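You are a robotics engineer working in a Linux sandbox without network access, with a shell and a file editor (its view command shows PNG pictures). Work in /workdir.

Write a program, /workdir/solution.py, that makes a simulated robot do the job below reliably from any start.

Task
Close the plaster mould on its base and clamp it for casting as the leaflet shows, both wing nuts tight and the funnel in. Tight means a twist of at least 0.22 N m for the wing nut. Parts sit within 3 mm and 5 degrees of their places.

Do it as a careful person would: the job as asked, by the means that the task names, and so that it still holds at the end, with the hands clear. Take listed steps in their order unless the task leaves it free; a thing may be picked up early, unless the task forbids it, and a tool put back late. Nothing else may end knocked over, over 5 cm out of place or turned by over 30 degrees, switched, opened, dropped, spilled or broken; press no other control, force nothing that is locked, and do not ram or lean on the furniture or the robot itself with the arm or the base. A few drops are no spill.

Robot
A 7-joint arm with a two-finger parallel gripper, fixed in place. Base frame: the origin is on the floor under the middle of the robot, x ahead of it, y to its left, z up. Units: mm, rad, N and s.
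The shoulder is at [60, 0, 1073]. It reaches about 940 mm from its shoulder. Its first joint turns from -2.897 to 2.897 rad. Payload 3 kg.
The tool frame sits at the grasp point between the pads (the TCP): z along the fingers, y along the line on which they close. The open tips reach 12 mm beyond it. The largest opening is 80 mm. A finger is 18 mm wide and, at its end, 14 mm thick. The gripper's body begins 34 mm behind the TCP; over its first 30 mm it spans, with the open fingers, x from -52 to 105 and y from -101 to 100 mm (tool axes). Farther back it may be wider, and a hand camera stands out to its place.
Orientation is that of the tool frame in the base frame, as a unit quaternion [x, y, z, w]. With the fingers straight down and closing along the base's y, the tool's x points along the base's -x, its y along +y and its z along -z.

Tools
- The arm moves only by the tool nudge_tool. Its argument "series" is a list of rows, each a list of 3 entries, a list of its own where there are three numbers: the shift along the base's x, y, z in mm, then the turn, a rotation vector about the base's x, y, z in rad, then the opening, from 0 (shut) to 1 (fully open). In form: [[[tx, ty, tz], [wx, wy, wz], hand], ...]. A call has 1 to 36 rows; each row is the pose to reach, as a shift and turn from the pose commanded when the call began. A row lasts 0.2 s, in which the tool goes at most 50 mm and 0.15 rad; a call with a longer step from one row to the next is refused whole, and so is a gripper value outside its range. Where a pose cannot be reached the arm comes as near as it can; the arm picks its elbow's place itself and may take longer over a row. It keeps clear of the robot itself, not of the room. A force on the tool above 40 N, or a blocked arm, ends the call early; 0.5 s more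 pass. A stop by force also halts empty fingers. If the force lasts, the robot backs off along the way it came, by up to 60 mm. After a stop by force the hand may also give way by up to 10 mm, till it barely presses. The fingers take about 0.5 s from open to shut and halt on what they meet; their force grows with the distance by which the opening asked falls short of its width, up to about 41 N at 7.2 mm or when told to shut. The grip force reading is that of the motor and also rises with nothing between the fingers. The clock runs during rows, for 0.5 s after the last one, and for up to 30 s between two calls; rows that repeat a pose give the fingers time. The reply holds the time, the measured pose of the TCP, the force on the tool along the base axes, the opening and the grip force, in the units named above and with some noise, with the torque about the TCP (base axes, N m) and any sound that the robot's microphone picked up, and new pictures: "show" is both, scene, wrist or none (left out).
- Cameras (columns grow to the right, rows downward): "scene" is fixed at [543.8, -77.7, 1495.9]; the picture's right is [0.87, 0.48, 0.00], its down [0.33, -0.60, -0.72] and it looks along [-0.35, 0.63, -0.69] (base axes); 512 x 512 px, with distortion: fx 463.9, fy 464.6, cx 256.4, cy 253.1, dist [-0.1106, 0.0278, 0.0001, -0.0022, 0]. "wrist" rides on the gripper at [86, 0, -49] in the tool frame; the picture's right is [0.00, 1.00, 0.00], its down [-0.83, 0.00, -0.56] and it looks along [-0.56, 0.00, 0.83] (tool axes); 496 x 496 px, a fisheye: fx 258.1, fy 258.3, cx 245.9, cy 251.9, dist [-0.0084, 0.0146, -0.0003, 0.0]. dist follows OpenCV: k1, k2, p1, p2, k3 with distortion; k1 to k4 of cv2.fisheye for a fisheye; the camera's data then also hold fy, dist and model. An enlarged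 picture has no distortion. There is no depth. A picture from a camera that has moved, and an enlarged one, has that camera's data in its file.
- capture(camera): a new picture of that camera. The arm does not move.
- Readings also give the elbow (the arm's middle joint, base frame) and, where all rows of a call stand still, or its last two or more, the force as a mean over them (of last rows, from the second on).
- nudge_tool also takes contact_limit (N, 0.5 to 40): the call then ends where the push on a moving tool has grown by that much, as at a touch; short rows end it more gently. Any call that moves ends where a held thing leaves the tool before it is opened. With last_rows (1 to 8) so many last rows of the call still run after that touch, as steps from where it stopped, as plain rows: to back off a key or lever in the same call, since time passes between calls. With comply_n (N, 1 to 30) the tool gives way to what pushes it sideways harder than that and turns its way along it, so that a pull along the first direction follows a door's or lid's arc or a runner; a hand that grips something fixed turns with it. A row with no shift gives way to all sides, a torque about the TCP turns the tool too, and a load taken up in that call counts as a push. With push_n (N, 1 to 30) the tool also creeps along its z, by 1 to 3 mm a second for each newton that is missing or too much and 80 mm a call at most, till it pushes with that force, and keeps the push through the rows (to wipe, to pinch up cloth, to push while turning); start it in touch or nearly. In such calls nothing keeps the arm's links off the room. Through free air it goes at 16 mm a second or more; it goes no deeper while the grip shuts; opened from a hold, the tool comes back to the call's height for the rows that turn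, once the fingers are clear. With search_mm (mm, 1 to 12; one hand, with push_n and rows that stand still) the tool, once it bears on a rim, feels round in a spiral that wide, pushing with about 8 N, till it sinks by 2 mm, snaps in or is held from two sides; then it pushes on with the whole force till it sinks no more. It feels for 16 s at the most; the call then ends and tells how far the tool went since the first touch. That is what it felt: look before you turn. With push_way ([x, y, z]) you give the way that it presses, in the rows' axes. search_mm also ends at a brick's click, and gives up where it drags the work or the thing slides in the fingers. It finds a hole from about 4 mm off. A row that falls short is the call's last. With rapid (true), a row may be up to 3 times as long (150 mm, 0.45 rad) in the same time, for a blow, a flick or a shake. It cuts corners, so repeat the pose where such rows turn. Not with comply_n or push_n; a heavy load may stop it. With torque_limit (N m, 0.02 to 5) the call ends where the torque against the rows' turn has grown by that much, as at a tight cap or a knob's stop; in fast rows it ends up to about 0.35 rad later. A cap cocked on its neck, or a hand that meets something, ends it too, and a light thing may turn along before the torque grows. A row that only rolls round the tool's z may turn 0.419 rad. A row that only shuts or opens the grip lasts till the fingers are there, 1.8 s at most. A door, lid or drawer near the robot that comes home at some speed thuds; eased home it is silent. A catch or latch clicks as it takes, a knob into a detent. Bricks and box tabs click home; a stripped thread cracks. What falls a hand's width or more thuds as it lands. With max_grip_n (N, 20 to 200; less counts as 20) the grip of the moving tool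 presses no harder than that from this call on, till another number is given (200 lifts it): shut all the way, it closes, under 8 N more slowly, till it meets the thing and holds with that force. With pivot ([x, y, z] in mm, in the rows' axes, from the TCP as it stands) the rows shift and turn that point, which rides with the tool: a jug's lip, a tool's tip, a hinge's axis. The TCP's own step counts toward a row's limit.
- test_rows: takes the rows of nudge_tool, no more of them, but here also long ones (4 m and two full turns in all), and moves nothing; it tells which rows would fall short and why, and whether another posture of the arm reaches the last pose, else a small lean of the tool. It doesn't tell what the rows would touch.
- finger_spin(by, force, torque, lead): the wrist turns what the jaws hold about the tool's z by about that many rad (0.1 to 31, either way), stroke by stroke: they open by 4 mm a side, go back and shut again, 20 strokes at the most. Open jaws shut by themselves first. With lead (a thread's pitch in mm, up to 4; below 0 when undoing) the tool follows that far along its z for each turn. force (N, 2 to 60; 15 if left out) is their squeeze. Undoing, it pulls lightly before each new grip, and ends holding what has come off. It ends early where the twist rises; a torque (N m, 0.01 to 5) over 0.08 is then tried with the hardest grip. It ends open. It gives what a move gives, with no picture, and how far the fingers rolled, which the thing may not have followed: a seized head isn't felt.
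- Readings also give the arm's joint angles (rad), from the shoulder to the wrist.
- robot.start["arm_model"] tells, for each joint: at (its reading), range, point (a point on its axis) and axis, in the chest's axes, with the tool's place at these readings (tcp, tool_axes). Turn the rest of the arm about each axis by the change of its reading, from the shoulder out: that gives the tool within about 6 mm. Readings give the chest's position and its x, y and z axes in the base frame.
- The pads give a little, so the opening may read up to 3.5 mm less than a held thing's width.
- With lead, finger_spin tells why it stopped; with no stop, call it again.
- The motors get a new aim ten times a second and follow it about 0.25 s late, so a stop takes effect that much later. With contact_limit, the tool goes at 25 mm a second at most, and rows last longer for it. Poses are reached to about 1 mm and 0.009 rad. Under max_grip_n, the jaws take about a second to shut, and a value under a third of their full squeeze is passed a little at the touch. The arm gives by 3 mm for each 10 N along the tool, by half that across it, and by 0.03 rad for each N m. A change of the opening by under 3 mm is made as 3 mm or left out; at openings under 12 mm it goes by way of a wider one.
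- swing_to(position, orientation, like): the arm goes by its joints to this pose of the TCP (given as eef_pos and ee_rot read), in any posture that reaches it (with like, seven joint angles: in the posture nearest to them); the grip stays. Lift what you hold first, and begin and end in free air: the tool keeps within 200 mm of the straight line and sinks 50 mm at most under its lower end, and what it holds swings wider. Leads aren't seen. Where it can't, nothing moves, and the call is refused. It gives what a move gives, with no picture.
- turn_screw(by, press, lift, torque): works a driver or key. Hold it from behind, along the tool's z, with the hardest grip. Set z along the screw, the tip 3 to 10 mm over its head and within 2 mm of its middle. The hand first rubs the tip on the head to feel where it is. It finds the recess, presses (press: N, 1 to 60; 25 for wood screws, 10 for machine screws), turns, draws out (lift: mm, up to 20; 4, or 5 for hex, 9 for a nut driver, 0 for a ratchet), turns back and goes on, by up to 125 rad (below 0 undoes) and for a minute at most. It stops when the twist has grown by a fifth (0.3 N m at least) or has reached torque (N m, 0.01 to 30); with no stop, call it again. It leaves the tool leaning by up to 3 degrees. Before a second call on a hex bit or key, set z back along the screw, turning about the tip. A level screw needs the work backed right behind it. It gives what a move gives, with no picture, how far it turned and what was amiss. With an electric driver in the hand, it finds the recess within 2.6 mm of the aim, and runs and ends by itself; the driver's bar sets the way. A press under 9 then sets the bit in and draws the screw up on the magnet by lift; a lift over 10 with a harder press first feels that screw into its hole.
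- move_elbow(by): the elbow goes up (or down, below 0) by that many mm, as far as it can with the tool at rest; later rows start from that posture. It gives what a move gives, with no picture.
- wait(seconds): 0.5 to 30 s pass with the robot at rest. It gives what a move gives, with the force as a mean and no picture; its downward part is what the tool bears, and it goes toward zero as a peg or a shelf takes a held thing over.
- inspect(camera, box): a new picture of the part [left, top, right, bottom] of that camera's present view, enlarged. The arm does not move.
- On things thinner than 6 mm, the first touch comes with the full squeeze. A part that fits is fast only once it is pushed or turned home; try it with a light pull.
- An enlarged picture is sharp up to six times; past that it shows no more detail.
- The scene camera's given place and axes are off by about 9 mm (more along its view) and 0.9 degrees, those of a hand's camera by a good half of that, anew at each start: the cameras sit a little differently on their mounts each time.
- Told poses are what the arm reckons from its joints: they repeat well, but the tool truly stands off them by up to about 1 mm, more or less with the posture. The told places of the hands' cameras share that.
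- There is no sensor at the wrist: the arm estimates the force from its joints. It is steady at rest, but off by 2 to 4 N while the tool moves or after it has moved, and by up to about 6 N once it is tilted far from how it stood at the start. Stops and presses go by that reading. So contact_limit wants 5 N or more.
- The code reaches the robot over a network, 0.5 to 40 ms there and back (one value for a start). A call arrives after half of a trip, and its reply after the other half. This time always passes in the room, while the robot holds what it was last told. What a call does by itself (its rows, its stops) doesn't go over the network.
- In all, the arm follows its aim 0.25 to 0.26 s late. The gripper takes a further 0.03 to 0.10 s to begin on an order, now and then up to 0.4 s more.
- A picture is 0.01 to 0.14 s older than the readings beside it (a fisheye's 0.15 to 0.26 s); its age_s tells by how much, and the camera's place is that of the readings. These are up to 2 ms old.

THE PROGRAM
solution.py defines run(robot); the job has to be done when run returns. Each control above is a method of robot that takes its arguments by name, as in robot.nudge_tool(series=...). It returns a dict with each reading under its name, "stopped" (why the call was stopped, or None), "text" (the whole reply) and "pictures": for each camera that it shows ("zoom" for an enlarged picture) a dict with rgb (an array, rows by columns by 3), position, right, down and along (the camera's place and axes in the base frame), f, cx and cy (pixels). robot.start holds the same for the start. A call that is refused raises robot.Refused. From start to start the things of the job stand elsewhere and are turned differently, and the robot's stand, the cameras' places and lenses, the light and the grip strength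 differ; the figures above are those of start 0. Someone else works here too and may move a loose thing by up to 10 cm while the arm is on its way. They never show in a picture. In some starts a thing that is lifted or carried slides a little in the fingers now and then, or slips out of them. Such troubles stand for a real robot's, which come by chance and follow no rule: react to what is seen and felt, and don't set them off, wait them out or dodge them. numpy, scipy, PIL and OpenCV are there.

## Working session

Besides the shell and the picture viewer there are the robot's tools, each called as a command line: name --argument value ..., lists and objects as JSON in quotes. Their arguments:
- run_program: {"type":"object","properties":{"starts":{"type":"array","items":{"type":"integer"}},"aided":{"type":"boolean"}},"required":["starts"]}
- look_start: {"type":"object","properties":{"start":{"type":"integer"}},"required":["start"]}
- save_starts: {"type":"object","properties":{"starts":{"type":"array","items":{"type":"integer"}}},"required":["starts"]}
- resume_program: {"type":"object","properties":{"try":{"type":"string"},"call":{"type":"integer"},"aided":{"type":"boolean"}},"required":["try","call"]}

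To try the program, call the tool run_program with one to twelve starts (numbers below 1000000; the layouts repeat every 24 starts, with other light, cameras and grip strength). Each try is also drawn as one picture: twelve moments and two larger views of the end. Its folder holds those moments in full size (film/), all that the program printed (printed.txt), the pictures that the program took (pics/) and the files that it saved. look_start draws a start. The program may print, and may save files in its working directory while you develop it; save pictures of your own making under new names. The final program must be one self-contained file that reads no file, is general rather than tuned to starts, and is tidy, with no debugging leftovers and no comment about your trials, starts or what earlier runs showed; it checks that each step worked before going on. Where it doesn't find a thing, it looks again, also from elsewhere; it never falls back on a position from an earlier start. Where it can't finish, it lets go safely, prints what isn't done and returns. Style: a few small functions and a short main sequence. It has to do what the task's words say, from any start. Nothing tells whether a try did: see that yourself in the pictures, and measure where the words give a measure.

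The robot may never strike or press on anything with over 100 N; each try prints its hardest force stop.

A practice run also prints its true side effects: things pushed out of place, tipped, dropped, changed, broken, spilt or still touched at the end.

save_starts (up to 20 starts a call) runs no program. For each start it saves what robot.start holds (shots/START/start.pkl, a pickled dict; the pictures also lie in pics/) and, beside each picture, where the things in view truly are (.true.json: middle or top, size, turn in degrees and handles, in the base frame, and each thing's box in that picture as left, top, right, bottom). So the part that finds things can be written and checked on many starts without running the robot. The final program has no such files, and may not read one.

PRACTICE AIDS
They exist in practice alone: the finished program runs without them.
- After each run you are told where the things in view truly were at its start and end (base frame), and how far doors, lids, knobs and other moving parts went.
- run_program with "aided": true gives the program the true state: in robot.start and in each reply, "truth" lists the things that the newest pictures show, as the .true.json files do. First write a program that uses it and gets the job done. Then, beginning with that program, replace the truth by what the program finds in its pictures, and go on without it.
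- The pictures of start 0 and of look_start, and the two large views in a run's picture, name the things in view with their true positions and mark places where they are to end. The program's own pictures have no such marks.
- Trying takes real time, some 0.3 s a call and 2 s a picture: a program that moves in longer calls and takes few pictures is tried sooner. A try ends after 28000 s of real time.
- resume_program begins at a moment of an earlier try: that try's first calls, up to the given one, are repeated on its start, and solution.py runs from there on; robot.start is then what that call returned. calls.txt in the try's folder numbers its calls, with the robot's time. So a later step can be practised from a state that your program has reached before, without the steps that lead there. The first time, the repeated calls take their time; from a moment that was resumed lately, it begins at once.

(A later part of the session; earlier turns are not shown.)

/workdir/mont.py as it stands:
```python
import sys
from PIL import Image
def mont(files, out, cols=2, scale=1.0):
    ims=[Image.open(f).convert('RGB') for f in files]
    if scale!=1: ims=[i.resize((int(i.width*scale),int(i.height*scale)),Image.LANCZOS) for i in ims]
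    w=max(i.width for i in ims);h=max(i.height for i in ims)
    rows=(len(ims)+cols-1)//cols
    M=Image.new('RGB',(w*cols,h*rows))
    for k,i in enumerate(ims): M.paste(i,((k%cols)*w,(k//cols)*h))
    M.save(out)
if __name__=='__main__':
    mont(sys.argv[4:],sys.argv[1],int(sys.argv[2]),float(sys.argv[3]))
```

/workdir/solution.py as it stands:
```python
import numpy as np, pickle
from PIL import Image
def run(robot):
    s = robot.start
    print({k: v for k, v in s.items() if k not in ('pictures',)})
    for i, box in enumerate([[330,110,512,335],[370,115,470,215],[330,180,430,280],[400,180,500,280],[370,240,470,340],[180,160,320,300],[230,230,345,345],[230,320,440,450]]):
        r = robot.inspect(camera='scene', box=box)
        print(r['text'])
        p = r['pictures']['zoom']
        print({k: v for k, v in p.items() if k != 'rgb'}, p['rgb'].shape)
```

View /workdir/v/a.png

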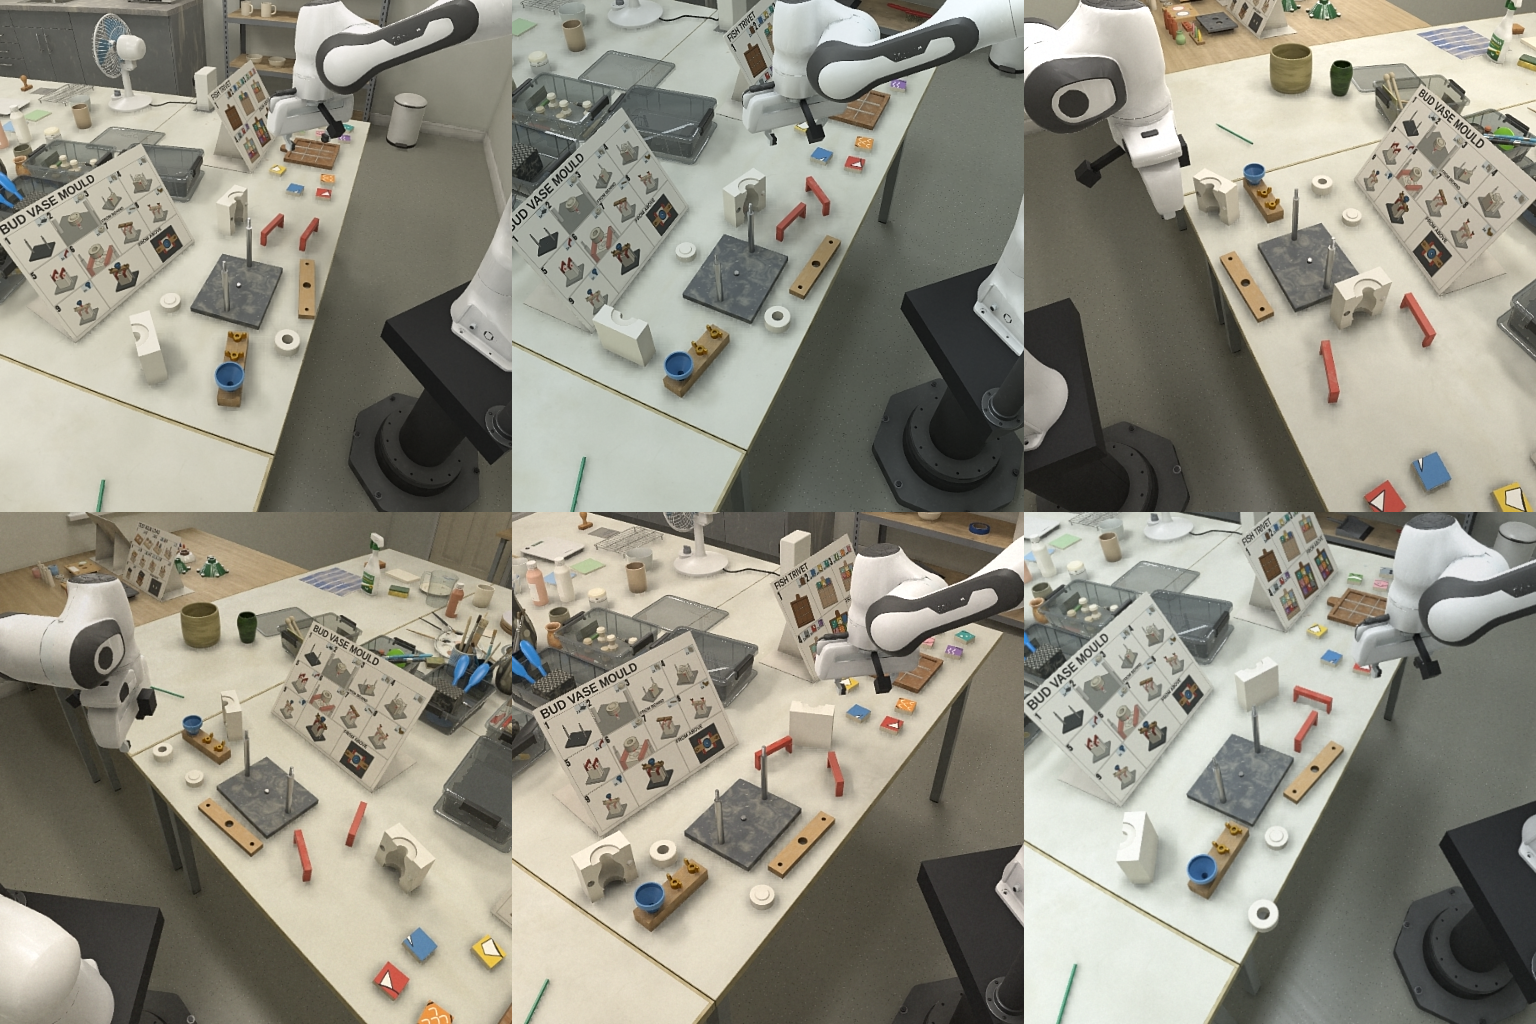

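View /workdir/v/b.png

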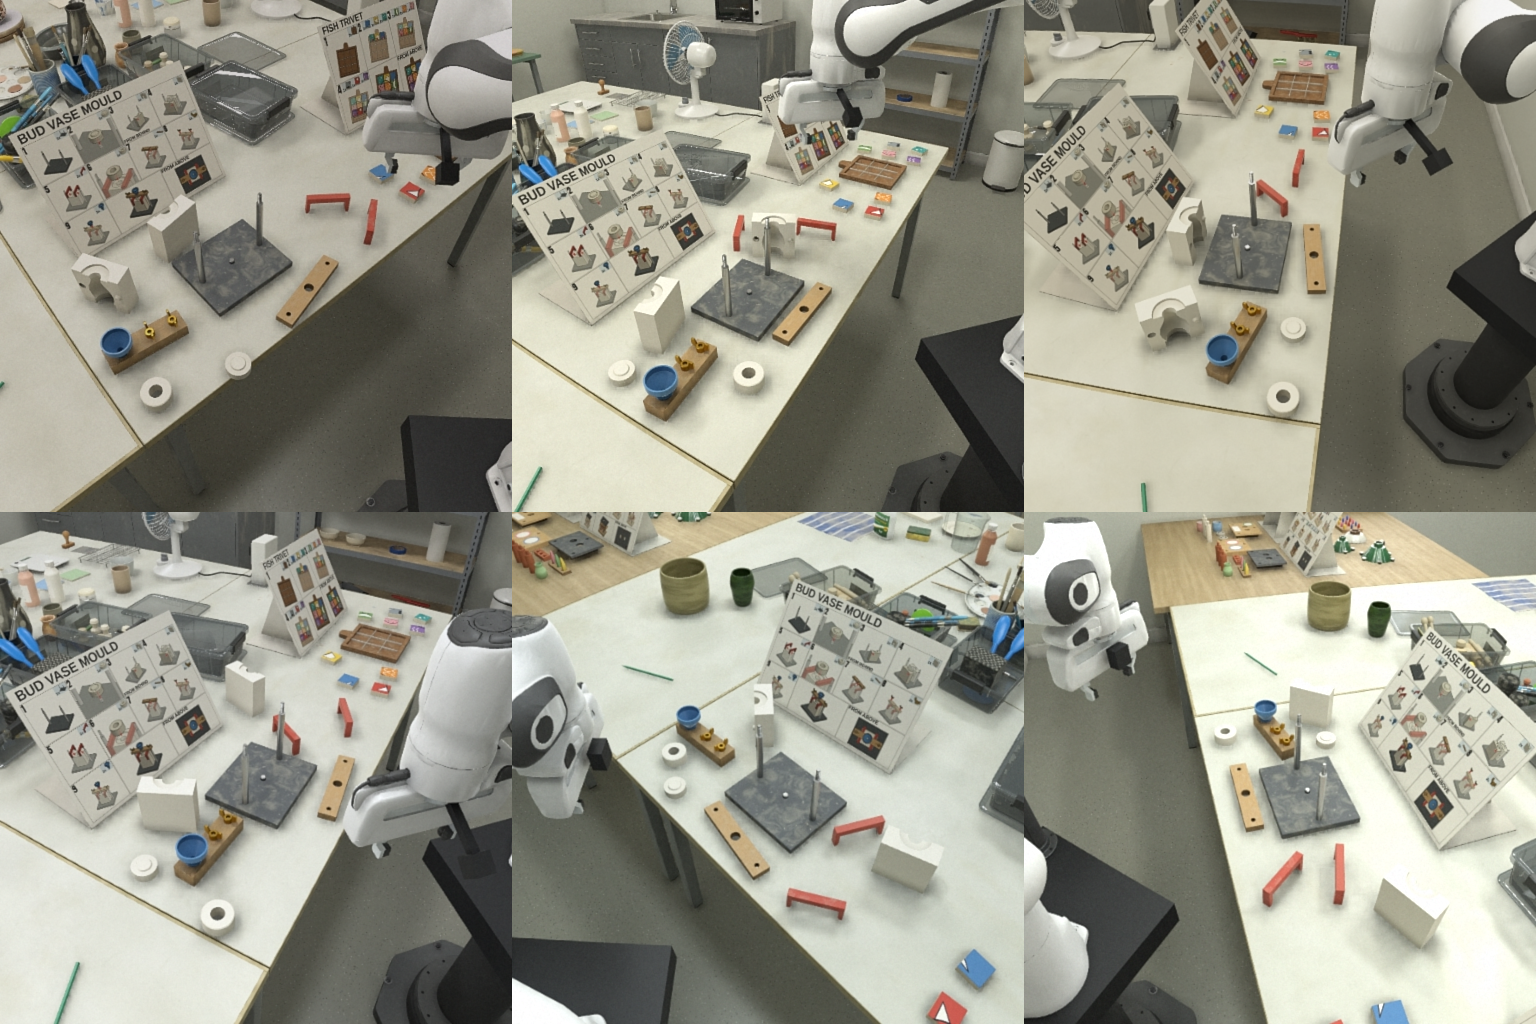

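```bash
cd /workdir; cat > base_dev.py <<'EOF'
import numpy as np, pickle, cv2
from scipy.spatial.transform import Rotation as Rot
def down(yaw, tilt=0.0):
    """tool x along heading yaw (rad); z down."""
    c, s = np.cos(yaw), np.sin(yaw)
    R = np.array([[c, s, 0], [s, -c, 0], [0, 0, -1.]])
    return R @ Rot.from_rotvec([0, tilt, 0]).as_matrix()
class Arm:
    def __init__(s, robot):
        s.r = robot; s.last = robot.start; s.hand = s.last['gripper_width']/80 if s.last['gripper_force']<5 else 0; s.log=[]
        s.hand=min(1,max(0,s.hand))
    @property
    def p(s): return np.array(s.last['eef_pos'], float)
    @property
    def R(s): return Rot.from_quat(s.last['ee_rot']).as_matrix()
    def rows(s, rows, **k):
        s.last = s.r.nudge_tool(series=[[[float(x) for x in a], [float(x) for x in b], float(h)] for a, b, h in rows], **k)
        return s.last
    def go(s, p, R=None, hand=None, step=40, extra=0, **k):
        if hand is not None: s.hand = hand
        d = np.array(p, float) - s.p
        w = np.zeros(3) if R is None else Rot.from_matrix(R @ s.R.T).as_rotvec()
        if abs(w[2])>0.5:
            q7 = s.last['joint angles'][6]
            b0=np.arctan2(s.p[1],s.p[0]-60); b1=np.arctan2(p[1],p[0]-60)
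            e = q7 - w[2] + (b1-b0)
            if e>2.05 or e<-3.6:
                n=np.linalg.norm(w); w = w*(n-2*np.pi)/n
        n = int(max(1, np.ceil(np.linalg.norm(d) / step), np.ceil(np.linalg.norm(w) / 0.14)))
        if n>34:
            s.rows([[d*i/n, w*i/n, s.hand] for i in range(1, 35)], **k)
            return s.go(p,R,hand,step,extra,**k)
        return s.rows([[d*min(i,n)/n, w*min(i,n)/n, s.hand] for i in range(1, n+1+extra)], **k)
    def shot(s, tag, cam='wrist', box=None):
        if box is None: r = s.r.capture(camera=cam); pic = r['pictures'][cam]
        else: r = s.r.inspect(camera=cam, box=[int(b) for b in box]); pic = r['pictures']['zoom']
        s.log.append(dict(tag=tag, pic=pic, last={k:v for k,v in s.last.items() if k not in('pictures','arm_model')}, truth=r.get('truth')))
        return pic
    def save(s): pickle.dump(s.log, open('log.pkl','wb'))
def proj(pic, P):
    P = np.atleast_2d(P) - pic['position']
    x, y, z = P @ pic['right'], P @ pic['down'], P @ pic['along']
    if pic.get('model') == 'fisheye':
        r = np.hypot(x, y); t = np.arctan2(r, z); k = pic['dist']
        g = t*(1+k[0]*t**2+k[1]*t**4+k[2]*t**6+k[3]*t**8)/np.maximum(r,1e-9); a, b = x*g, y*g
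    else:
        a, b = x/z, y/z
        if 'dist' in pic:
            k1,k2,p1,p2,k3 = pic['dist']; r2=a*a+b*b; g=1+k1*r2+k2*r2**2+k3*r2**3
            a, b = a*g+2*p1*a*b+p2*(r2+2*a*a), b*g+p1*(r2+2*b*b)+2*p2*a*b
    return np.c_[pic['f']*a+pic['cx'], pic.get('fy',pic['f'])*b+pic['cy']]
EOF
cat > e1.py <<'EOF'
def run(robot):
    A = Arm(robot)
    T = robot.start['truth']
    print(T)
    def get(n): return [t for t in T if t['name']==n]
    def look(tag, P, yaw, h, half=60):
        P=np.array(P,float); R=down(np.radians(yaw))
        p = P + [0,0,h] + R[:,0]*(-86+(h+49)*0.675)
        r=A.go(p,R,extra=2)
        pic=A.shot(tag)
        u,v=proj(pic,P)[0]
        A.shot(tag+'_z',box=[u-half,v-half,u+half,v+half])
        print(tag, p.round(), r['text'].replace('\n','; ')[:330])
    b=get('casting base')[0]['centre']
    # leaflet
    r=A.go([b[0]+90,b[1]+90,1060],down(np.radians(225),np.radians(-15)),extra=2); print(r['text'])
    A.shot('leaf')
    for bx in ([100,180,400,420],[130,240,250,340],[240,240,360,340]): A.shot('leafz',box=bx)
    A.go([b[0],b[1],1060],down(np.radians(225)))
    for yaw in (225,135,315): look('base',[b[0],b[1],840],yaw,150,half=130)
    A.go(A.p+[0,0,40])
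    for t in get('plaster mould half'):
        A.go([t['centre'][0],t['centre'][1],1020])
        for dy in (90,-90,0):
            look('half',t['centre'],t['yaw']+dy,140,half=80)
        A.go([A.p[0],A.p[1],1020])
    A.save()
EOF
cat base_dev.py e1.py > solution.py
```

```text
(no output)
```

run_program --starts '[1]' --aided true

```text
start 1: the program ran to its end; ended at 52 s after 38 calls; force stops 0; side effects: none; picture: runs/003_start1/film.png
truly, at the start (base frame, mm): plaster foot plug middle [427.0, 661.0, 761.0], turned -130.0 degrees; plaster mould half middle [289.0, 748.0, 802.0], turned 176.0 degrees; plaster mould half middle [647.0, 397.0, 802.0], turned -53.0 degrees; mould yoke middle [488.0, 234.0, 773.0], turned 35.0 degrees; mould yoke middle [552.0, 318.0, 773.0], turned -149.0 degrees; plaster collar middle [201.0, 468.0, 763.0], turned 48.0 degrees; clamp bar middle [327.0, 340.0, 758.0], turned 148.0 degrees; slip funnel middle [152.0, 624.0, 788.0], turned 148.0 degrees; wing nut middle [205.0, 592.0, 791.0], turned 58.0 degrees; wing nut middle [246.0, 567.0, 791.0], turned 58.0 degrees; casting base middle [396.0, 495.0, 835.0], turned -45.0 degrees; red picture tile middle [658.0, 71.0, 757.0], turned 140.0 degrees; blue picture tile middle [721.0, 141.0, 757.0], turned -140.0 degrees
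truly, at the end (base frame, mm): plaster foot plug middle [427.0, 661.0, 761.0], turned -130.0 degrees; plaster mould half middle [289.0, 748.0, 802.0], turned 176.0 degrees; plaster mould half middle [647.0, 397.0, 802.0], turned -53.0 degrees; mould yoke middle [488.0, 234.0, 773.0], turned 35.0 degrees; mould yoke middle [552.0, 318.0, 773.0], turned -149.0 degrees; plaster collar middle [201.0, 468.0, 763.0], turned 48.0 degrees; clamp bar middle [327.0, 340.0, 758.0], turned 148.0 degrees; slip funnel middle [152.0, 624.0, 788.0], turned 148.0 degrees; wing nut middle [205.0, 592.0, 791.0], turned 58.0 degrees; wing nut middle [246.0, 567.0, 791.0], turned 58.0 degrees; spares box back clip middle [884.0, 417.0, 836.0], turned to 0.0 degrees (shut 0.0, open 120.0); blue picture tile middle [721.0, 141.0, 757.0], turned -140.0 degrees; black kidney rib middle [934.0, 467.0, 763.0]; spares box lid middle [967.0, 527.0, 838.0], turned 143.0 degrees; red picture tile middle [658.0, 71.0, 757.0], turned 140.0 degrees; yellow picture tile middle [856.0, 134.0, 757.0], turned 125.0 degrees
truly, parts that move: tool box back clip turns from 0 (shut) to 120 (open) degrees: 0 at the start, 0 to 0 on the way, 0 at the end; roller box back clip turns from 0 (shut) to 120 (open) degrees: 0 at the start, 0 to 0 on the way, 0 at the end; spares box back clip turns from 0 (shut) to 120 (open) degrees: 0 at the start, 0 to 0 on the way, 0 at the end
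, 1356.0]; joints allow a tu
base [430. 461. 990.] time: 14.5; eef_pos: [430.2, 460.7, 990.0]; ee_rot: [0.924, -0.382, 0.001, 0.0]; ft_force: [-1.7, 1.0, 0.0]; mean force: [-1.81, 1.01, -0.01]; moment: [-0.15, -0.1, -0.12]; gripper_width: 80.0; gripper_force: 0.1; joint angles: [0.501, 0.232, 0.412, 2.007, -0.119, 0.925, -1.384]; elbow: [171.9, 99.1, 1363.0]; joints allow a turn
half [286. 707. 942.] time: 19.9; eef_pos: [285.4, 706.1, 942.0]; ee_rot: [-0.683, 0.731, 0.0, -0.001]; ft_force: [-1.8, 0.2, 0.9]; mean force: [-2.22, 0.25, 0.67]; moment: [-0.06, -0.18, -0.24]; gripper_width: 80.0; gripper_force: 0.1; joint angles: [1.038, 0.766, 0.318, 1.297, -0.243, 1.117, -0.122]; elbow: [178.0, 251.0, 1246.0]; joints allow a tu
half [292. 789. 942.] time: 24.3; eef_pos: [289.4, 769.0, 941.1]; ee_rot: [0.917, 0.399, -0.002, 0.001]; ft_force: [-2.1, 0.1, 0.0]; moment: [0.05, -0.33, -0.26]; gripper_width: 80.0; gripper_force: 0.2; joint angles: [1.157, 1.271, 0.529, 0.412, -0.503, 1.515, -2.602]; elbow: [151.9, 312.1, 1099.0]; out of reach, approached as far as the arm can: ro
half [248. 751. 942.] time: 31.0; eef_pos: [247.0, 750.8, 942.2]; ee_rot: [0.036, 0.999, 0.001, -0.003]; ft_force: [-2.4, 0.6, 0.0]; mean force: [-2.2, 0.31, 0.19]; moment: [-0.04, -0.36, -0.31]; gripper_width: 80.0; gripper_force: 0.0; joint angles: [1.389, 0.89, -0.108, 1.045, 0.096, 1.208, 1.358]; elbow: [123.1, 291.0, 1208.0]; joints allow a turn
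half [680. 422. 942.] time: 41.8; eef_pos: [680.2, 421.6, 942.2]; ee_rot: [0.948, 0.317, -0.002, 0.001]; ft_force: [-2.0, 0.1, 0.7]; mean force: [-2.41, 0.1, 0.69]; moment: [0.12, -0.3, -0.18]; gripper_width: 80.0; gripper_force: 0.1; joint angles: [0.377, 0.805, 0.328, 1.232, -0.258, 1.147, -3.07]; elbow: [312.0, 127.9, 1236.2]; joints allow a turn 
half [614. 372. 942.] time: 47.4; eef_pos: [614.4, 371.6, 942.2]; ee_rot: [-0.317, 0.948, 0.0, -0.001]; ft_force: [-1.0, 1.7, -1.1]; mean force: [-1.11, 1.46, -0.9]; moment: [-0.27, -0.22, -0.23]; gripper_width: 80.0; gripper_force: 0.1; joint angles: [0.74, 0.499, -0.171, 1.717, 0.099, 0.937, -0.115]; elbow: [233.9, 140.1, 1311.9]; joints allow a tu
half [672. 364. 942.] time: 50.7; eef_pos: [671.1, 363.6, 942.0]; ee_rot: [0.895, -0.446, -0.001, -0.001]; ft_force: [-1.6, 2.1, 0.4]; mean force: [-2.03, 1.85, 0.2]; moment: [-0.23, -0.31, -0.24]; gripper_width: 80.0; gripper_force: 0.0; joint angles: [0.478, 0.63, 0.073, 1.496, -0.049, 1.016, -1.655]; elbow: [282.0, 122.0, 1280.1]; joints allow a t
```

```bash
cd /workdir; ls runs/003_start1 runs/003_start1/pics | tr '\n' ' '; tail -n +2 runs/003_start1/printed.txt | head -20 | cut -c1-600; P=runs/003_start1/pics; python3 mont.py v/a.png 3 1.0 $(ls $P/*.png | sed -n '3,11p')
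```

```text
runs/003_start1: calls.txt film film.png log.pkl pics printed.txt solution.py  runs/003_start1/pics: 000_scene.json 000_scene.png 000_wrist.json 000_wrist.png 002_wrist.json 002_wrist.png 003_zoom.json 003_zoom.png 004_zoom.json 004_zoom.png 005_zoom.json 005_zoom.png 009_wrist.json 009_wrist.png 010_zoom.json 010_zoom.png 012_wrist.json 012_wrist.png 013_zoom.json 013_zoom.png 016_wrist.json 016_wrist.png 017_zoom.json 017_zoom.png 022_wrist.json 022_wrist.png 023_zoom.json 023_zoom.png 025_wrist.json 025_wrist.png 026_zoom.json 026_zoom.png 029_wrist.json 029_wrist.png 030_zoom.json 030_zoom.png 035_wrist.json 035_wrist.png 036_zoom.json 036_zoom.png 039_wrist.json 039_wrist.png 040_zoom.json 040_zoom.png 042_wrist.json 042_wrist.png 043_zoom.json 043_zoom.png time: 2.5
eef_pos: [485.8, 584.9, 1060.2]
ee_rot: [-0.38, 0.916, 0.05, 0.119]
ft_force: [-1.1, 2.3, -0.8]
mean force: [-1.15, 2.38, -0.37]
moment: [-0.2, -0.23, -0.22]
gripper_width: 80.0
gripper_force: 0.1
joint angles: [0.766, 0.428, 0.216, 1.593, -0.169, 0.88, 0.26]
elbow: [195.0, 154.2, 1326.9]
joints allow a turn about the tool's z of: [1.92, -4.189]
chest position: [-0.1, 0.0, 1073.0]
chest axes: [[1.0, 0.0, 0.0], [0.0, 1.0, 0.0], [0.0, 0.0, 1.0]]
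base [362. 461. 990.] time: 5.6; eef_pos: [361.7, 461.2, 990.5]; ee_rot: [-0.383, 0.924, -0.001, -0.002]; ft_force: [-1.6, 0.9, 1.7]; mean force: [-1.67, 0.4, 1.25]; moment: [-0.04, -0.05, -0.16]; gripper_width: 80.0; gripper_force: 0.2; joint angles: [0.726, 0.108, 0.271, 2.157, -0.035, 0.885, 0.23]; elbow: [130.0, 92.0, 1379.1]; joints allow a turn
base [362. 529. 990.] time: 8.9; eef_pos: [361.8, 528.9, 989.6]; ee_rot: [0.385, 0.923, 0.001, 0.001]; ft_force: [-3.0, -0.3, 0.0]; mean force: [-2.87, -0.36, -0.04]; moment: [0.07, -0.34, -0.12]; gripper_width: 80.0; gripper_force: 0.0; joint angles: [0.892, 0.267, 0.171, 1.939, -0.061, 0.937, 1.883]; elbow: [150.9, 135.1, 1356.0]; joints allow a tu
base [430. 461. 990.] time: 14.5; eef_pos: [430.2, 460.7, 990.0]; ee_rot: [0.924, -0.382, 0.001, 0.0]; ft_force: [-1.7, 1.0, 0.0]; mean force: [-1.81, 1.01, -0.01]; moment: [-0.15, -0.1, -0.12]; gripper_width: 80.0; gripper_force: 0.1; joint angles: [0.501, 0.232, 0.412, 2.007, -0.119, 0.925, -1.384]; elbow: [171.9, 99.1, 1363.0]; joints allow a turn
half [286. 707. 942.] time: 19.9; eef_pos: [285.4, 706.1, 942.0]; ee_rot: [-0.683, 0.731, 0.0, -0.001]; ft_force: [-1.8, 0.2, 0.9]; mean force: [-2.22, 0.25, 0.67]; moment: [-0.06, -0.18, -0.24]; gripper_width: 80.0; gripper_force: 0.1; joint angles: [1.038, 0.766, 0.318, 1.297, -0.243, 1.117, -0.122]; elbow: [178.0, 251.0, 1246.0]; joints allow a tu
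half [292. 789. 942.] time: 24.3; eef_pos: [289.4, 769.0, 941.1]; ee_rot: [0.917, 0.399, -0.002, 0.001]; ft_force: [-2.1, 0.1, 0.0]; moment: [0.05, -0.33, -0.26]; gripper_width: 80.0; gripper_force: 0.2; joint angles: [1.157, 1.271, 0.529, 0.412, -0.503, 1.515, -2.602]; elbow: [151.9, 312.1, 1099.0]; out of reach, approached as far as the arm can: ro
half [248. 751. 942.] time: 31.0; eef_pos: [247.0, 750.8, 942.2]; ee_rot: [0.036, 0.999, 0.001, -0.003]; ft_force: [-2.4, 0.6, 0.0]; mean force: [-2.2, 0.31, 0.19]; moment: [-0.04, -0.36, -0.31]; gripper_width: 80.0; gripper_force: 0.0; joint angles: [1.389, 0.89, -0.108, 1.045, 0.096, 1.208, 1.358]; elbow: [123.1, 291.0, 1208.0]; joints allow a turn
half [680. 422. 942.] time: 41.8; eef_pos: [680.2, 421.6, 942.2]; ee_rot: [0.948, 0.317, -0.002, 0.001]; ft_force: [-2.0, 0.1, 0.7]; mean force: [-2.41, 0.1, 0.69]; moment: [0.12, -0.3, -0.18]; gripper_width: 80.0; gripper_force: 0.1; joint angles: [0.377, 0.805, 0.328, 1.232, -0.258, 1.147, -3.07]; elbow: [312.0, 127.9, 1236.2]; joints allow a turn 
```

View /workdir/v/a.png

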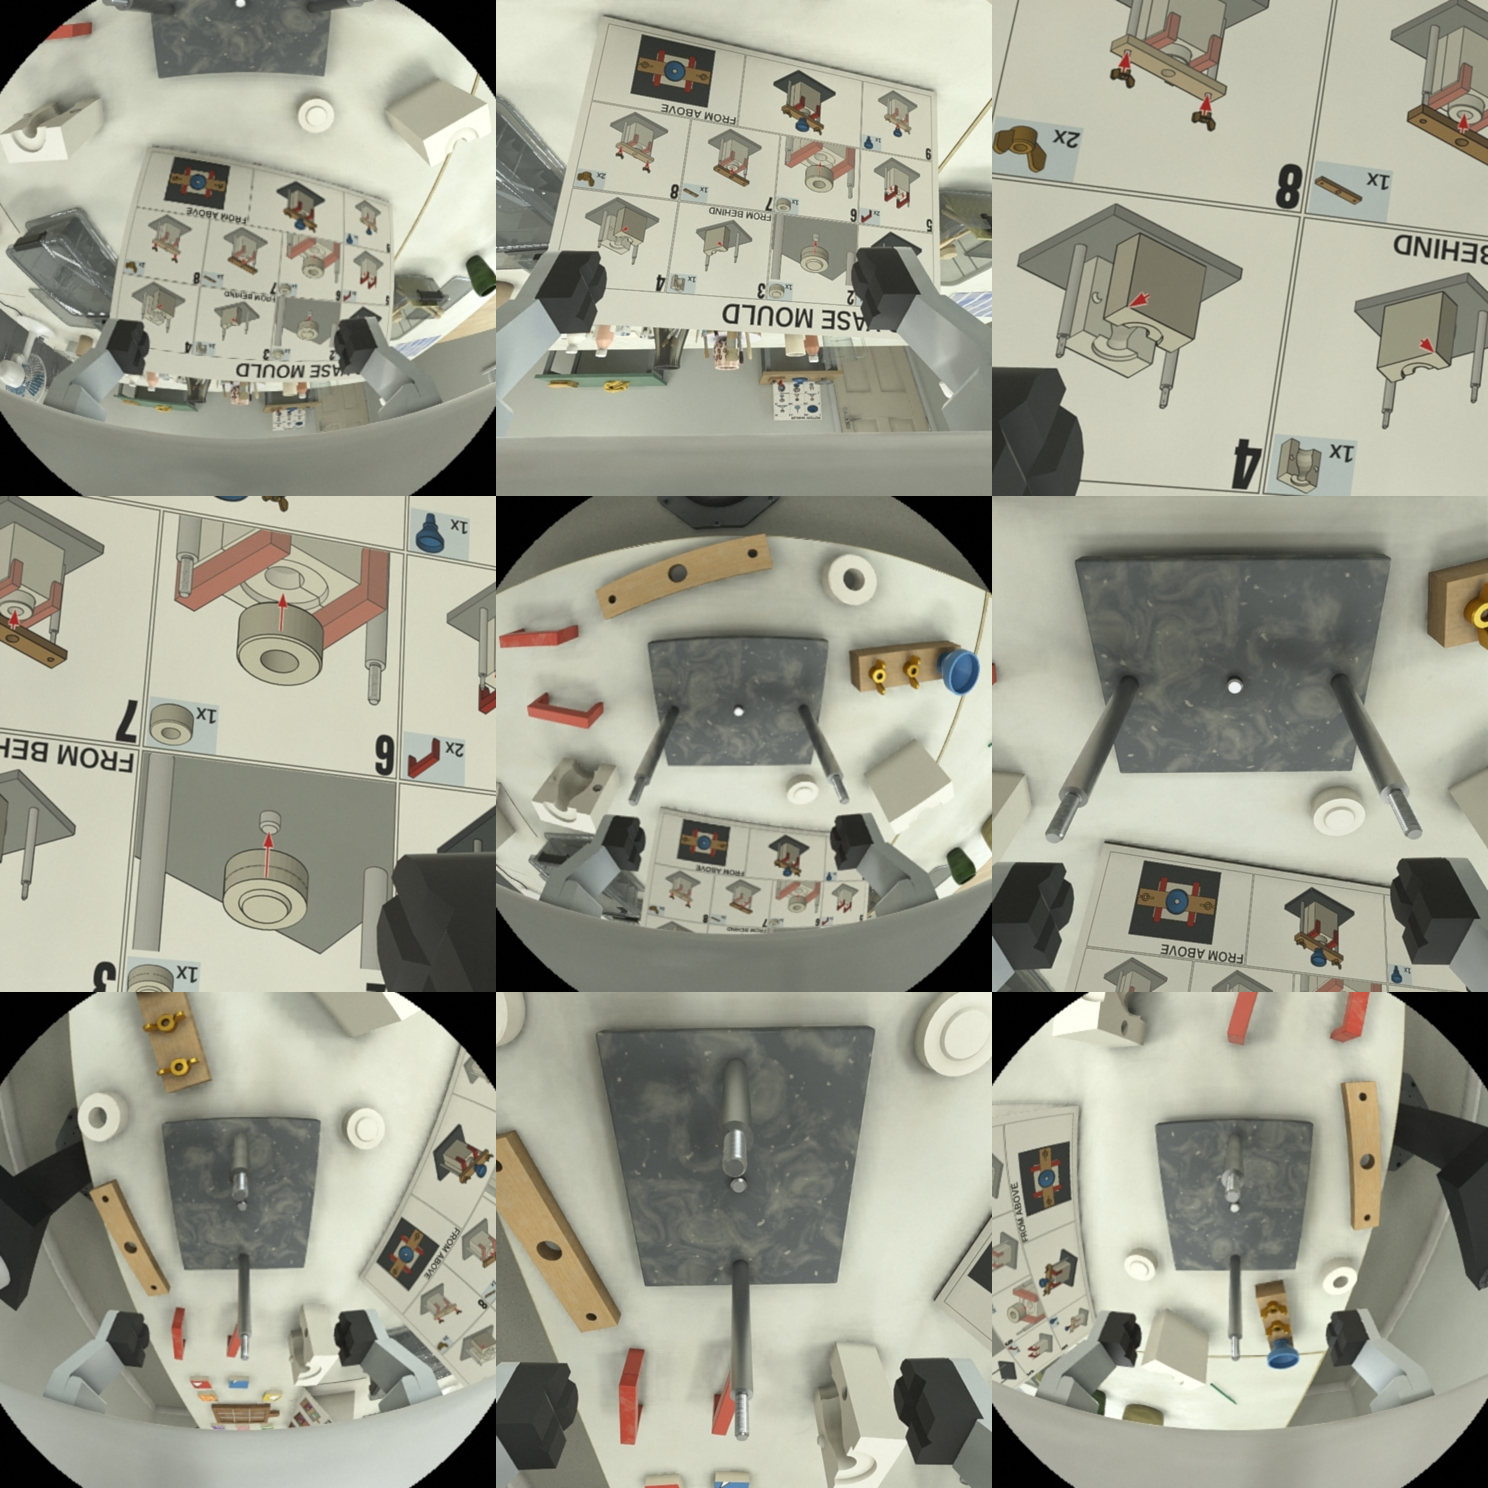

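```bash
cd /workdir; P=runs/003_start1/pics; python3 mont.py v/a.png 3 1.0 $P/0{23,26,30,36,40,43}_zoom.png; cat $P/023_zoom.json; echo; cat $P/022_wrist.json; echo; cat runs/003_start1/calls.txt | head -20 | cut -c1-200
```

```text
{"position": [280.2, 619.4, 990.4], "right": [-0.9977, 0.0689, 0.0013], "down": [0.0578, 0.8261, 0.5605], "along": [0.0376, 0.5592, -0.8282], "f": 746.5, "cx": 250.8, "cy": 244.3, "age_s": 0.184}
{"position": [280.2, 619.4, 990.3], "right": [-0.9976, 0.069, 0.0013], "down": [0.0578, 0.8261, 0.5605], "along": [0.0376, 0.5592, -0.8282], "f": 258.1, "cx": 245.9, "cy": 251.9, "fy": 258.3, "dist": [-0.0084, 0.0146, -0.0003, 0.0], "model": "fisheye", "age_s": 0.197}
1 2.5 s nudge_tool
2 2.5 s capture
3 2.6 s inspect
4 2.6 s inspect
5 2.6 s inspect
6 4.1 s nudge_tool
7 5.6 s nudge_tool
8 5.6 s capture
9 5.6 s inspect
10 8.9 s nudge_tool
11 8.9 s capture
12 8.9 s inspect
13 14.5 s nudge_tool
14 14.5 s capture
15 14.5 s inspect
16 15.2 s nudge_tool
17 17.6 s nudge_tool
18 19.9 s nudge_tool
19 19.9 s capture
20 19.9 s inspect
```

View /workdir/v/a.png

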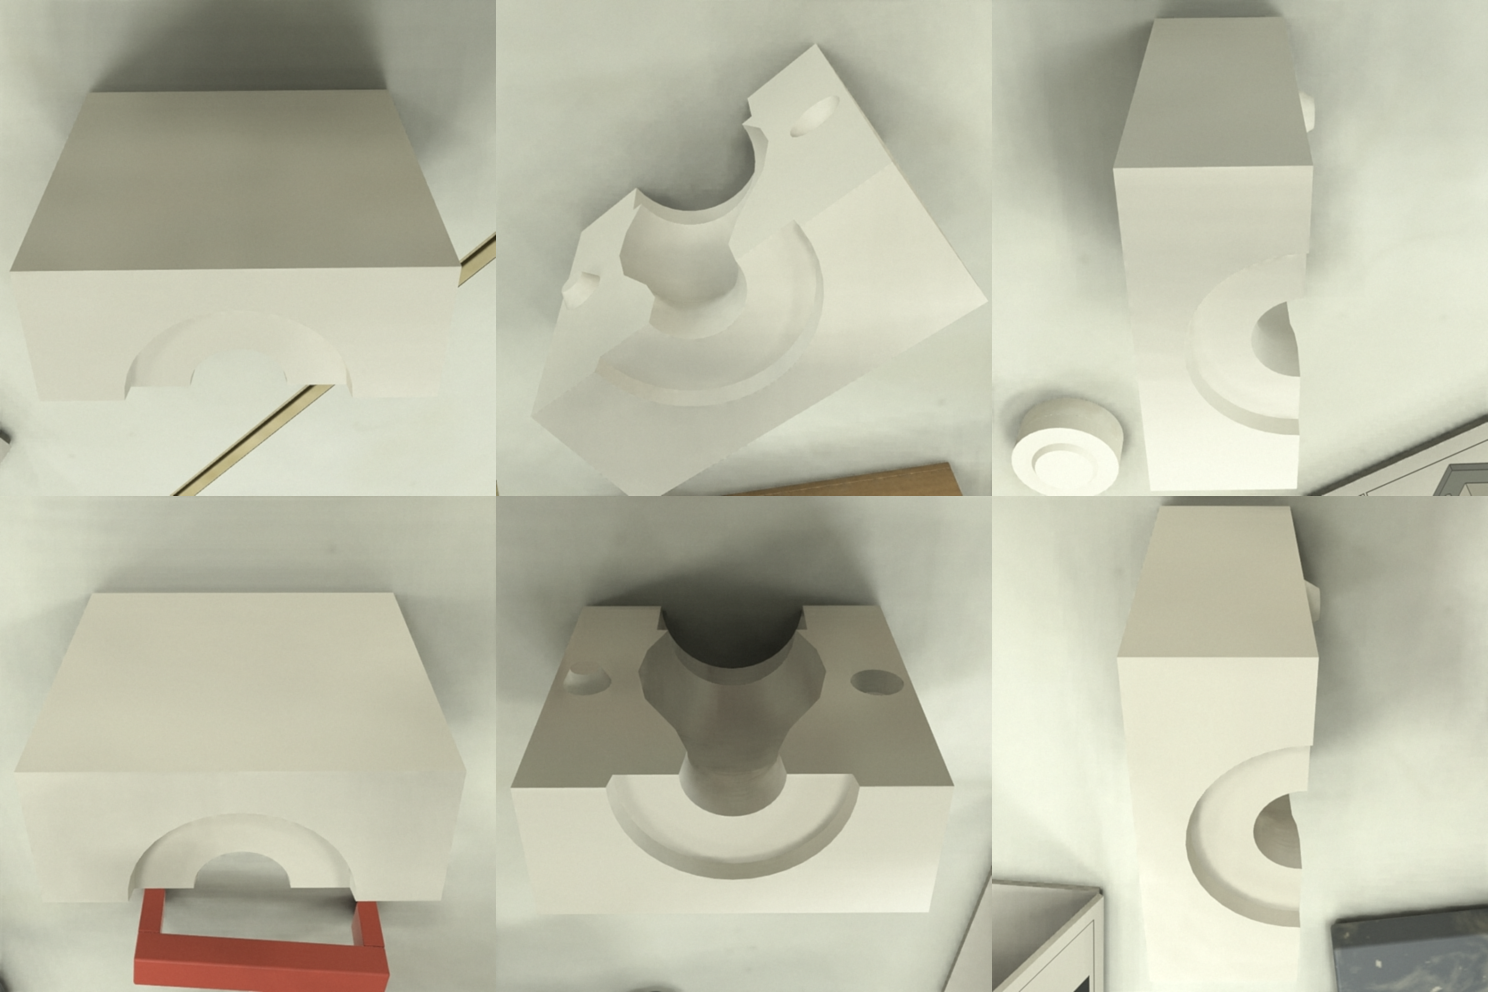

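```bash
cd /workdir; cat > e1.py <<'EOF'
def run(robot):
    A = Arm(robot)
    T = robot.start['truth']
    def get(n): return [t for t in T if t['name']==n]
    sc=robot.start['pictures']['scene']
    def look(tag, P, yaw, h, half=60, tilt=0):
        P=np.array(P,float); R=down(np.radians(yaw),np.radians(tilt))
        p = P - R[:,2]*h + R[:,0]*(-86+(h+49)*0.675)
        r=A.go(p,R,extra=2)
        pic=A.shot(tag)
        u,v=proj(pic,P)[0]
        A.shot(tag+'_z',box=[u-half,v-half,u+half,v+half])
    # hand seen level from the scene camera: tool z across the view
    P=np.array([250,480,1150.])
    v=P-sc['position']; v/=np.linalg.norm(v)
    z=np.array([0,0,-1.]); z=z-v*(z@v); z/=np.linalg.norm(z)
    A.go([300,400,1150])
    for k,(a,h) in enumerate(((90,1),(0,1),(0,0),(-90,0.4),(180,0.4))):
        x=Rot.from_rotvec(z*np.radians(a)).apply(-v); R=np.c_[x,np.cross(z,x),z]
        r=A.go(P,R,hand=h,extra=5); print(r['text'].replace('\n','; ')[:420])
        u,w=proj(sc,A.p-A.R[:,2]*60)[0]
        A.shot('hand','scene',[u-80,w-80,u+80,w+80])
        u,w=proj(sc,A.p-A.R[:,2]*10)[0]
        A.shot('handz','scene',[u-42,w-42,u+42,w+42])
    A.go([300,400,1050],down(np.radians(225)),hand=1)
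    for n,yaws,h in (('plaster collar',[200],60),('slip funnel',[238],90),('wing nut',[238],70),('clamp bar',[238],90),('mould yoke',[215],70),('plaster foot plug',[170],70)):
        t=get(n)[0]
        A.go([t['centre'][0],t['centre'][1],1000],down(np.radians(yaws[0])))
        for y in yaws: look(n,t['centre'],y,h,half={'clamp bar':150,'mould yoke':100}.get(n,60))
        if n in('mould yoke','slip funnel'): look(n,t['centre'],y,h+20,half=90,tilt=-20)
        A.go([A.p[0],A.p[1],1000])
    A.save()
EOF
cat base_dev.py e1.py > solution.py
```

```text
(no output)
```

run_program --starts '[1]' --aided true

```text
start 1: the program crashed; ended at 9 s after 5 calls; force stops 0; side effects: none; picture: runs/004_start1/film.png
truly, at the start (base frame, mm): plaster foot plug middle [427.0, 661.0, 761.0], turned -130.0 degrees; plaster mould half middle [289.0, 748.0, 802.0], turned 176.0 degrees; plaster mould half middle [647.0, 397.0, 802.0], turned -53.0 degrees; mould yoke middle [488.0, 234.0, 773.0], turned 35.0 degrees; mould yoke middle [552.0, 318.0, 773.0], turned -149.0 degrees; plaster collar middle [201.0, 468.0, 763.0], turned 48.0 degrees; clamp bar middle [327.0, 340.0, 758.0], turned 148.0 degrees; slip funnel middle [152.0, 624.0, 788.0], turned 148.0 degrees; wing nut middle [205.0, 592.0, 791.0], turned 58.0 degrees; wing nut middle [246.0, 567.0, 791.0], turned 58.0 degrees; casting base middle [396.0, 495.0, 835.0], turned -45.0 degrees; red picture tile middle [658.0, 71.0, 757.0], turned 140.0 degrees; blue picture tile middle [721.0, 141.0, 757.0], turned -140.0 degrees
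truly, at the end (base frame, mm): plaster foot plug middle [427.0, 661.0, 761.0], turned -130.0 degrees; plaster mould half middle [289.0, 748.0, 802.0], turned 176.0 degrees; plaster mould half middle [647.0, 397.0, 802.0], turned -53.0 degrees; mould yoke middle [488.0, 234.0, 773.0], turned 35.0 degrees; mould yoke middle [552.0, 318.0, 773.0], turned -149.0 degrees; plaster collar middle [201.0, 468.0, 763.0], turned 48.0 degrees; clamp bar middle [327.0, 340.0, 758.0], turned 148.0 degrees; slip funnel middle [152.0, 624.0, 788.0], turned 148.0 degrees; wing nut middle [205.0, 592.0, 791.0], turned 58.0 degrees; wing nut middle [246.0, 567.0, 791.0], turned 58.0 degrees; funnel rest middle [195.0, 598.0, 768.0], turned -32.0 degrees; casting base middle [396.0, 495.0, 835.0], turned -45.0 degrees
time: 9.3; eef_pos: [250.6, 480.7, 1150.2]; ee_rot: [0.837, 0.476, -0.132, -0.234]; ft_force: [-3.5, -1.5, -1.1]; mean force: [-3.46, -1.62, -1.06]; moment: [0.35, -0.33, -0.35]; gripper_width: 80.0; gripper_force: 0.1; joint angles: [1.96, -0.241, -0.871, 2.1, 0.389, 1.187, -3.222]; elbow: [127.0, 2.0, 1393.0]; joints allow a turn about the tool's z of: [5.411, -1.222]; chest position: [-0.1, 0.0, 1073.0]; chest axe
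Traceback (most recent call last):
  File "solution.py", line 71, in run
    r=A.go(P,R,hand=h,extra=5); print(r['text'].replace('\n','; ')[:420])
  File "solution.py", line 33, in go
    return s.rows([[d*min(i,n)/n, w*min(i,n)/n, s.hand] for i in range(1, n+1+extra)], **k)
           ~~~~~~^^^^^^^^^^^^^^^^^^^^^^^^^^^^^^^^^^^^^^^^^^^^^^^^^^^^^^^^^^^^^^^^^^^^^^^^^^
  File "solution.py", line 17, in rows
    s.last = s.r.nudge_tool(series=[[[float(x) for x in a], [float(x) for x in b], float(h)] for a, b, h in rows], **k)
             ~~~~~~~~~~~~~~^^^^^^^^^^^^^^^^^^^^^^^^^^^^^^^^^^^^^^^^^^^^^^^^^^^^^^^^^^^^^^^^^^^^^^^^^^^^^^^^^^^^^^^^^^^^
Refused: the rows must be a list of 1 to 36 entries
```

```bash
cd /workdir; sed -i 's/range(1, n+1+extra)/range(1, min(37,n+1+extra))/' base_dev.py; cat base_dev.py e1.py > solution.py
```

```text
(no output)
```

run_program --starts '[1]' --aided true

```text
start 1: the program ran to its end; ended at 63 s after 53 calls; force stops 0; side effects: none; picture: runs/005_start1/film.png
truly, at the start (base frame, mm): plaster foot plug middle [427.0, 661.0, 761.0], turned -130.0 degrees; plaster mould half middle [289.0, 748.0, 802.0], turned 176.0 degrees; plaster mould half middle [647.0, 397.0, 802.0], turned -53.0 degrees; mould yoke middle [488.0, 234.0, 773.0], turned 35.0 degrees; mould yoke middle [552.0, 318.0, 773.0], turned -149.0 degrees; plaster collar middle [201.0, 468.0, 763.0], turned 48.0 degrees; clamp bar middle [327.0, 340.0, 758.0], turned 148.0 degrees; slip funnel middle [152.0, 624.0, 788.0], turned 148.0 degrees; wing nut middle [205.0, 592.0, 791.0], turned 58.0 degrees; wing nut middle [246.0, 567.0, 791.0], turned 58.0 degrees; casting base middle [396.0, 495.0, 835.0], turned -45.0 degrees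; red picture tile middle [658.0, 71.0, 757.0], turned 140.0 degrees; blue picture tile middle [721.0, 141.0, 757.0], turned -140.0 degrees
truly, at the end (base frame, mm): plaster foot plug middle [427.0, 661.0, 761.0], turned -130.0 degrees; plaster mould half middle [289.0, 748.0, 802.0], turned 176.0 degrees; plaster mould half middle [647.0, 397.0, 802.0], turned -53.0 degrees; mould yoke middle [488.0, 234.0, 773.0], turned 35.0 degrees; mould yoke middle [552.0, 318.0, 773.0], turned -149.0 degrees; plaster collar middle [201.0, 468.0, 763.0], turned 48.0 degrees; clamp bar middle [327.0, 340.0, 758.0], turned 148.0 degrees; slip funnel middle [152.0, 624.0, 788.0], turned 148.0 degrees; wing nut middle [205.0, 592.0, 791.0], turned 58.0 degrees; wing nut middle [246.0, 567.0, 791.0], turned 58.0 degrees; leaflet middle [598.0, 758.0, 883.0], turned -59.0 degrees; casting base middle [396.0, 495.0, 835.0], turned -45.0 degrees; funnel rest middle [195.0, 598.0, 768.0], turned -32.0 degrees; tool box back clip middle [651.0, 979.0, 836.0], turned to 0.0 degrees (shut 0.0, open 120.0)
truly, parts that move: spares box back clip turns from 0 (shut) to 120 (open) degrees: 0 at the start, 0 to 0 on the way, 0 at the end; tool box back clip turns from 0 (shut) to 120 (open) degrees: 0 at the start, 0 to 0 on the way, 0 at the end
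time: 9.2; eef_pos: [250.8, 480.3, 1150.0]; ee_rot: [0.837, 0.476, -0.133, -0.235]; ft_force: [-3.7, -1.3, -1.2]; mean force: [-3.6, -1.67, -1.1]; moment: [0.32, -0.35, -0.35]; gripper_width: 80.0; gripper_force: 0.0; joint angles: [1.93, -0.232, -0.848, 2.098, 0.403, 1.194, -3.232]; elbow: [124.8, 4.0, 1393.0]; joints allow a turn about the tool's z of: [5.411, -1.222]; chest position: [-0.1, 0.0, 1073.0]; chest axe
time: 17.0; eef_pos: [250.0, 479.9, 1150.1]; ee_rot: [0.252, 0.929, 0.074, -0.262]; ft_force: [-1.1, -2.2, -1.6]; mean force: [-1.75, -2.27, -1.45]; moment: [0.03, -0.05, -0.16]; gripper_width: 80.0; gripper_force: 0.2; joint angles: [1.504, -0.168, -0.463, 2.094, 0.508, 1.232, 1.396]; elbow: [98.0, 18.0, 1397.0]; joints allow a turn about the tool's z of: [0.698, -5.934]; chest position: [-0.1, 0.0, 1073.0]; chest a
time: 18.7; eef_pos: [250.0, 480.3, 1150.0]; ee_rot: [0.253, 0.929, 0.07, -0.262]; ft_force: [-2.2, -1.1, -1.1]; mean force: [-2.08, -1.2, -1.32]; moment: [0.08, -0.21, -0.15]; gripper_width: 0.0; gripper_force: 20.4; joint angles: [1.504, -0.161, -0.463, 2.086, 0.508, 1.243, 1.4]; elbow: [98.0, 20.0, 1397.0]; joints allow a turn about the tool's z of: [0.698, -5.934]; chest position: [-0.1, 0.0, 1073.0]; chest axes:
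time: 22.7; eef_pos: [250.0, 479.9, 1150.0]; ee_rot: [-0.476, 0.836, 0.236, -0.133]; ft_force: [-1.3, 0.2, -0.9]; mean force: [-1.34, -0.08, -0.76]; moment: [-0.19, -0.11, -0.19]; gripper_width: 32.0; gripper_force: 0.1; joint angles: [1.627, -0.178, -0.576, 2.096, 0.485, 1.222, -0.152]; elbow: [104.1, 14.0, 1396.1]; joints allow a turn about the tool's z of: [2.269, -4.363]; chest position: [-0.1, 0.0, 1073.0]; ches
time: 26.6; eef_pos: [249.3, 479.9, 1149.4]; ee_rot: [0.929, -0.254, -0.26, -0.071]; ft_force: [-3.4, 1.0, 1.5]; mean force: [-3.31, 0.77, 1.26]; moment: [-0.12, -0.52, -0.2]; gripper_width: 32.0; gripper_force: 0.1; joint angles: [1.754, -0.195, -0.689, 2.098, 0.454, 1.211, -1.7]; elbow: [111.0, 10.1, 1395.0]; joints allow a turn about the tool's z of: [3.84, -2.793]; chest position: [-0.1, 0.0, 1073.0]; chest axes:
```

```bash
cd /workdir; cat > t1.py <<'EOF'
from base_dev import *
from PIL import Image
L=pickle.load(open('runs/005_start1/log.pkl','rb'))
ims=[]
for k,e in enumerate(L):
    if not e['tag'].startswith('hand'): continue
    pic=e['pic']; im=pic['rgb'].copy(); R=Rot.from_quat(e['last']['ee_rot']).as_matrix(); p=np.array(e['last']['eef_pos'])
    ax=0 if abs(R[:,0]@pic['along'])<.5 else 1
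    o=im.copy()
    for a in range(-120,121,20):
        q=proj(pic,[p+R[:,ax]*a+R[:,2]*z for z in(-160,20)]).round().astype(int); cv2.line(o,tuple(q[0]),tuple(q[1]),(255,0,0) if a==0 else (0,160,255),1)
    for z in range(-160,21,20):
        q=proj(pic,[p+R[:,ax]*a+R[:,2]*z for a in(-120,120)]).round().astype(int); cv2.line(o,tuple(q[0]),tuple(q[1]),(255,0,0) if z==0 else (0,160,255),1)
    ims.append(cv2.addWeighted(im,.6,o,.4,0))
sel=[0,2,6,1,3,5]
Image.fromarray(np.vstack([np.hstack([ims[i] for i in sel[:3]]),np.hstack([ims[i] for i in sel[3:]])])).save('v/a.png')
z=[e['pic']['rgb'] for e in L if e['tag'].endswith('_z')]
print(len(z))
Image.fromarray(np.vstack([np.hstack(z[:4]),np.hstack(z[4:8])])).save('v/b.png')
EOF
python3 t1.py
```

```text
8
```

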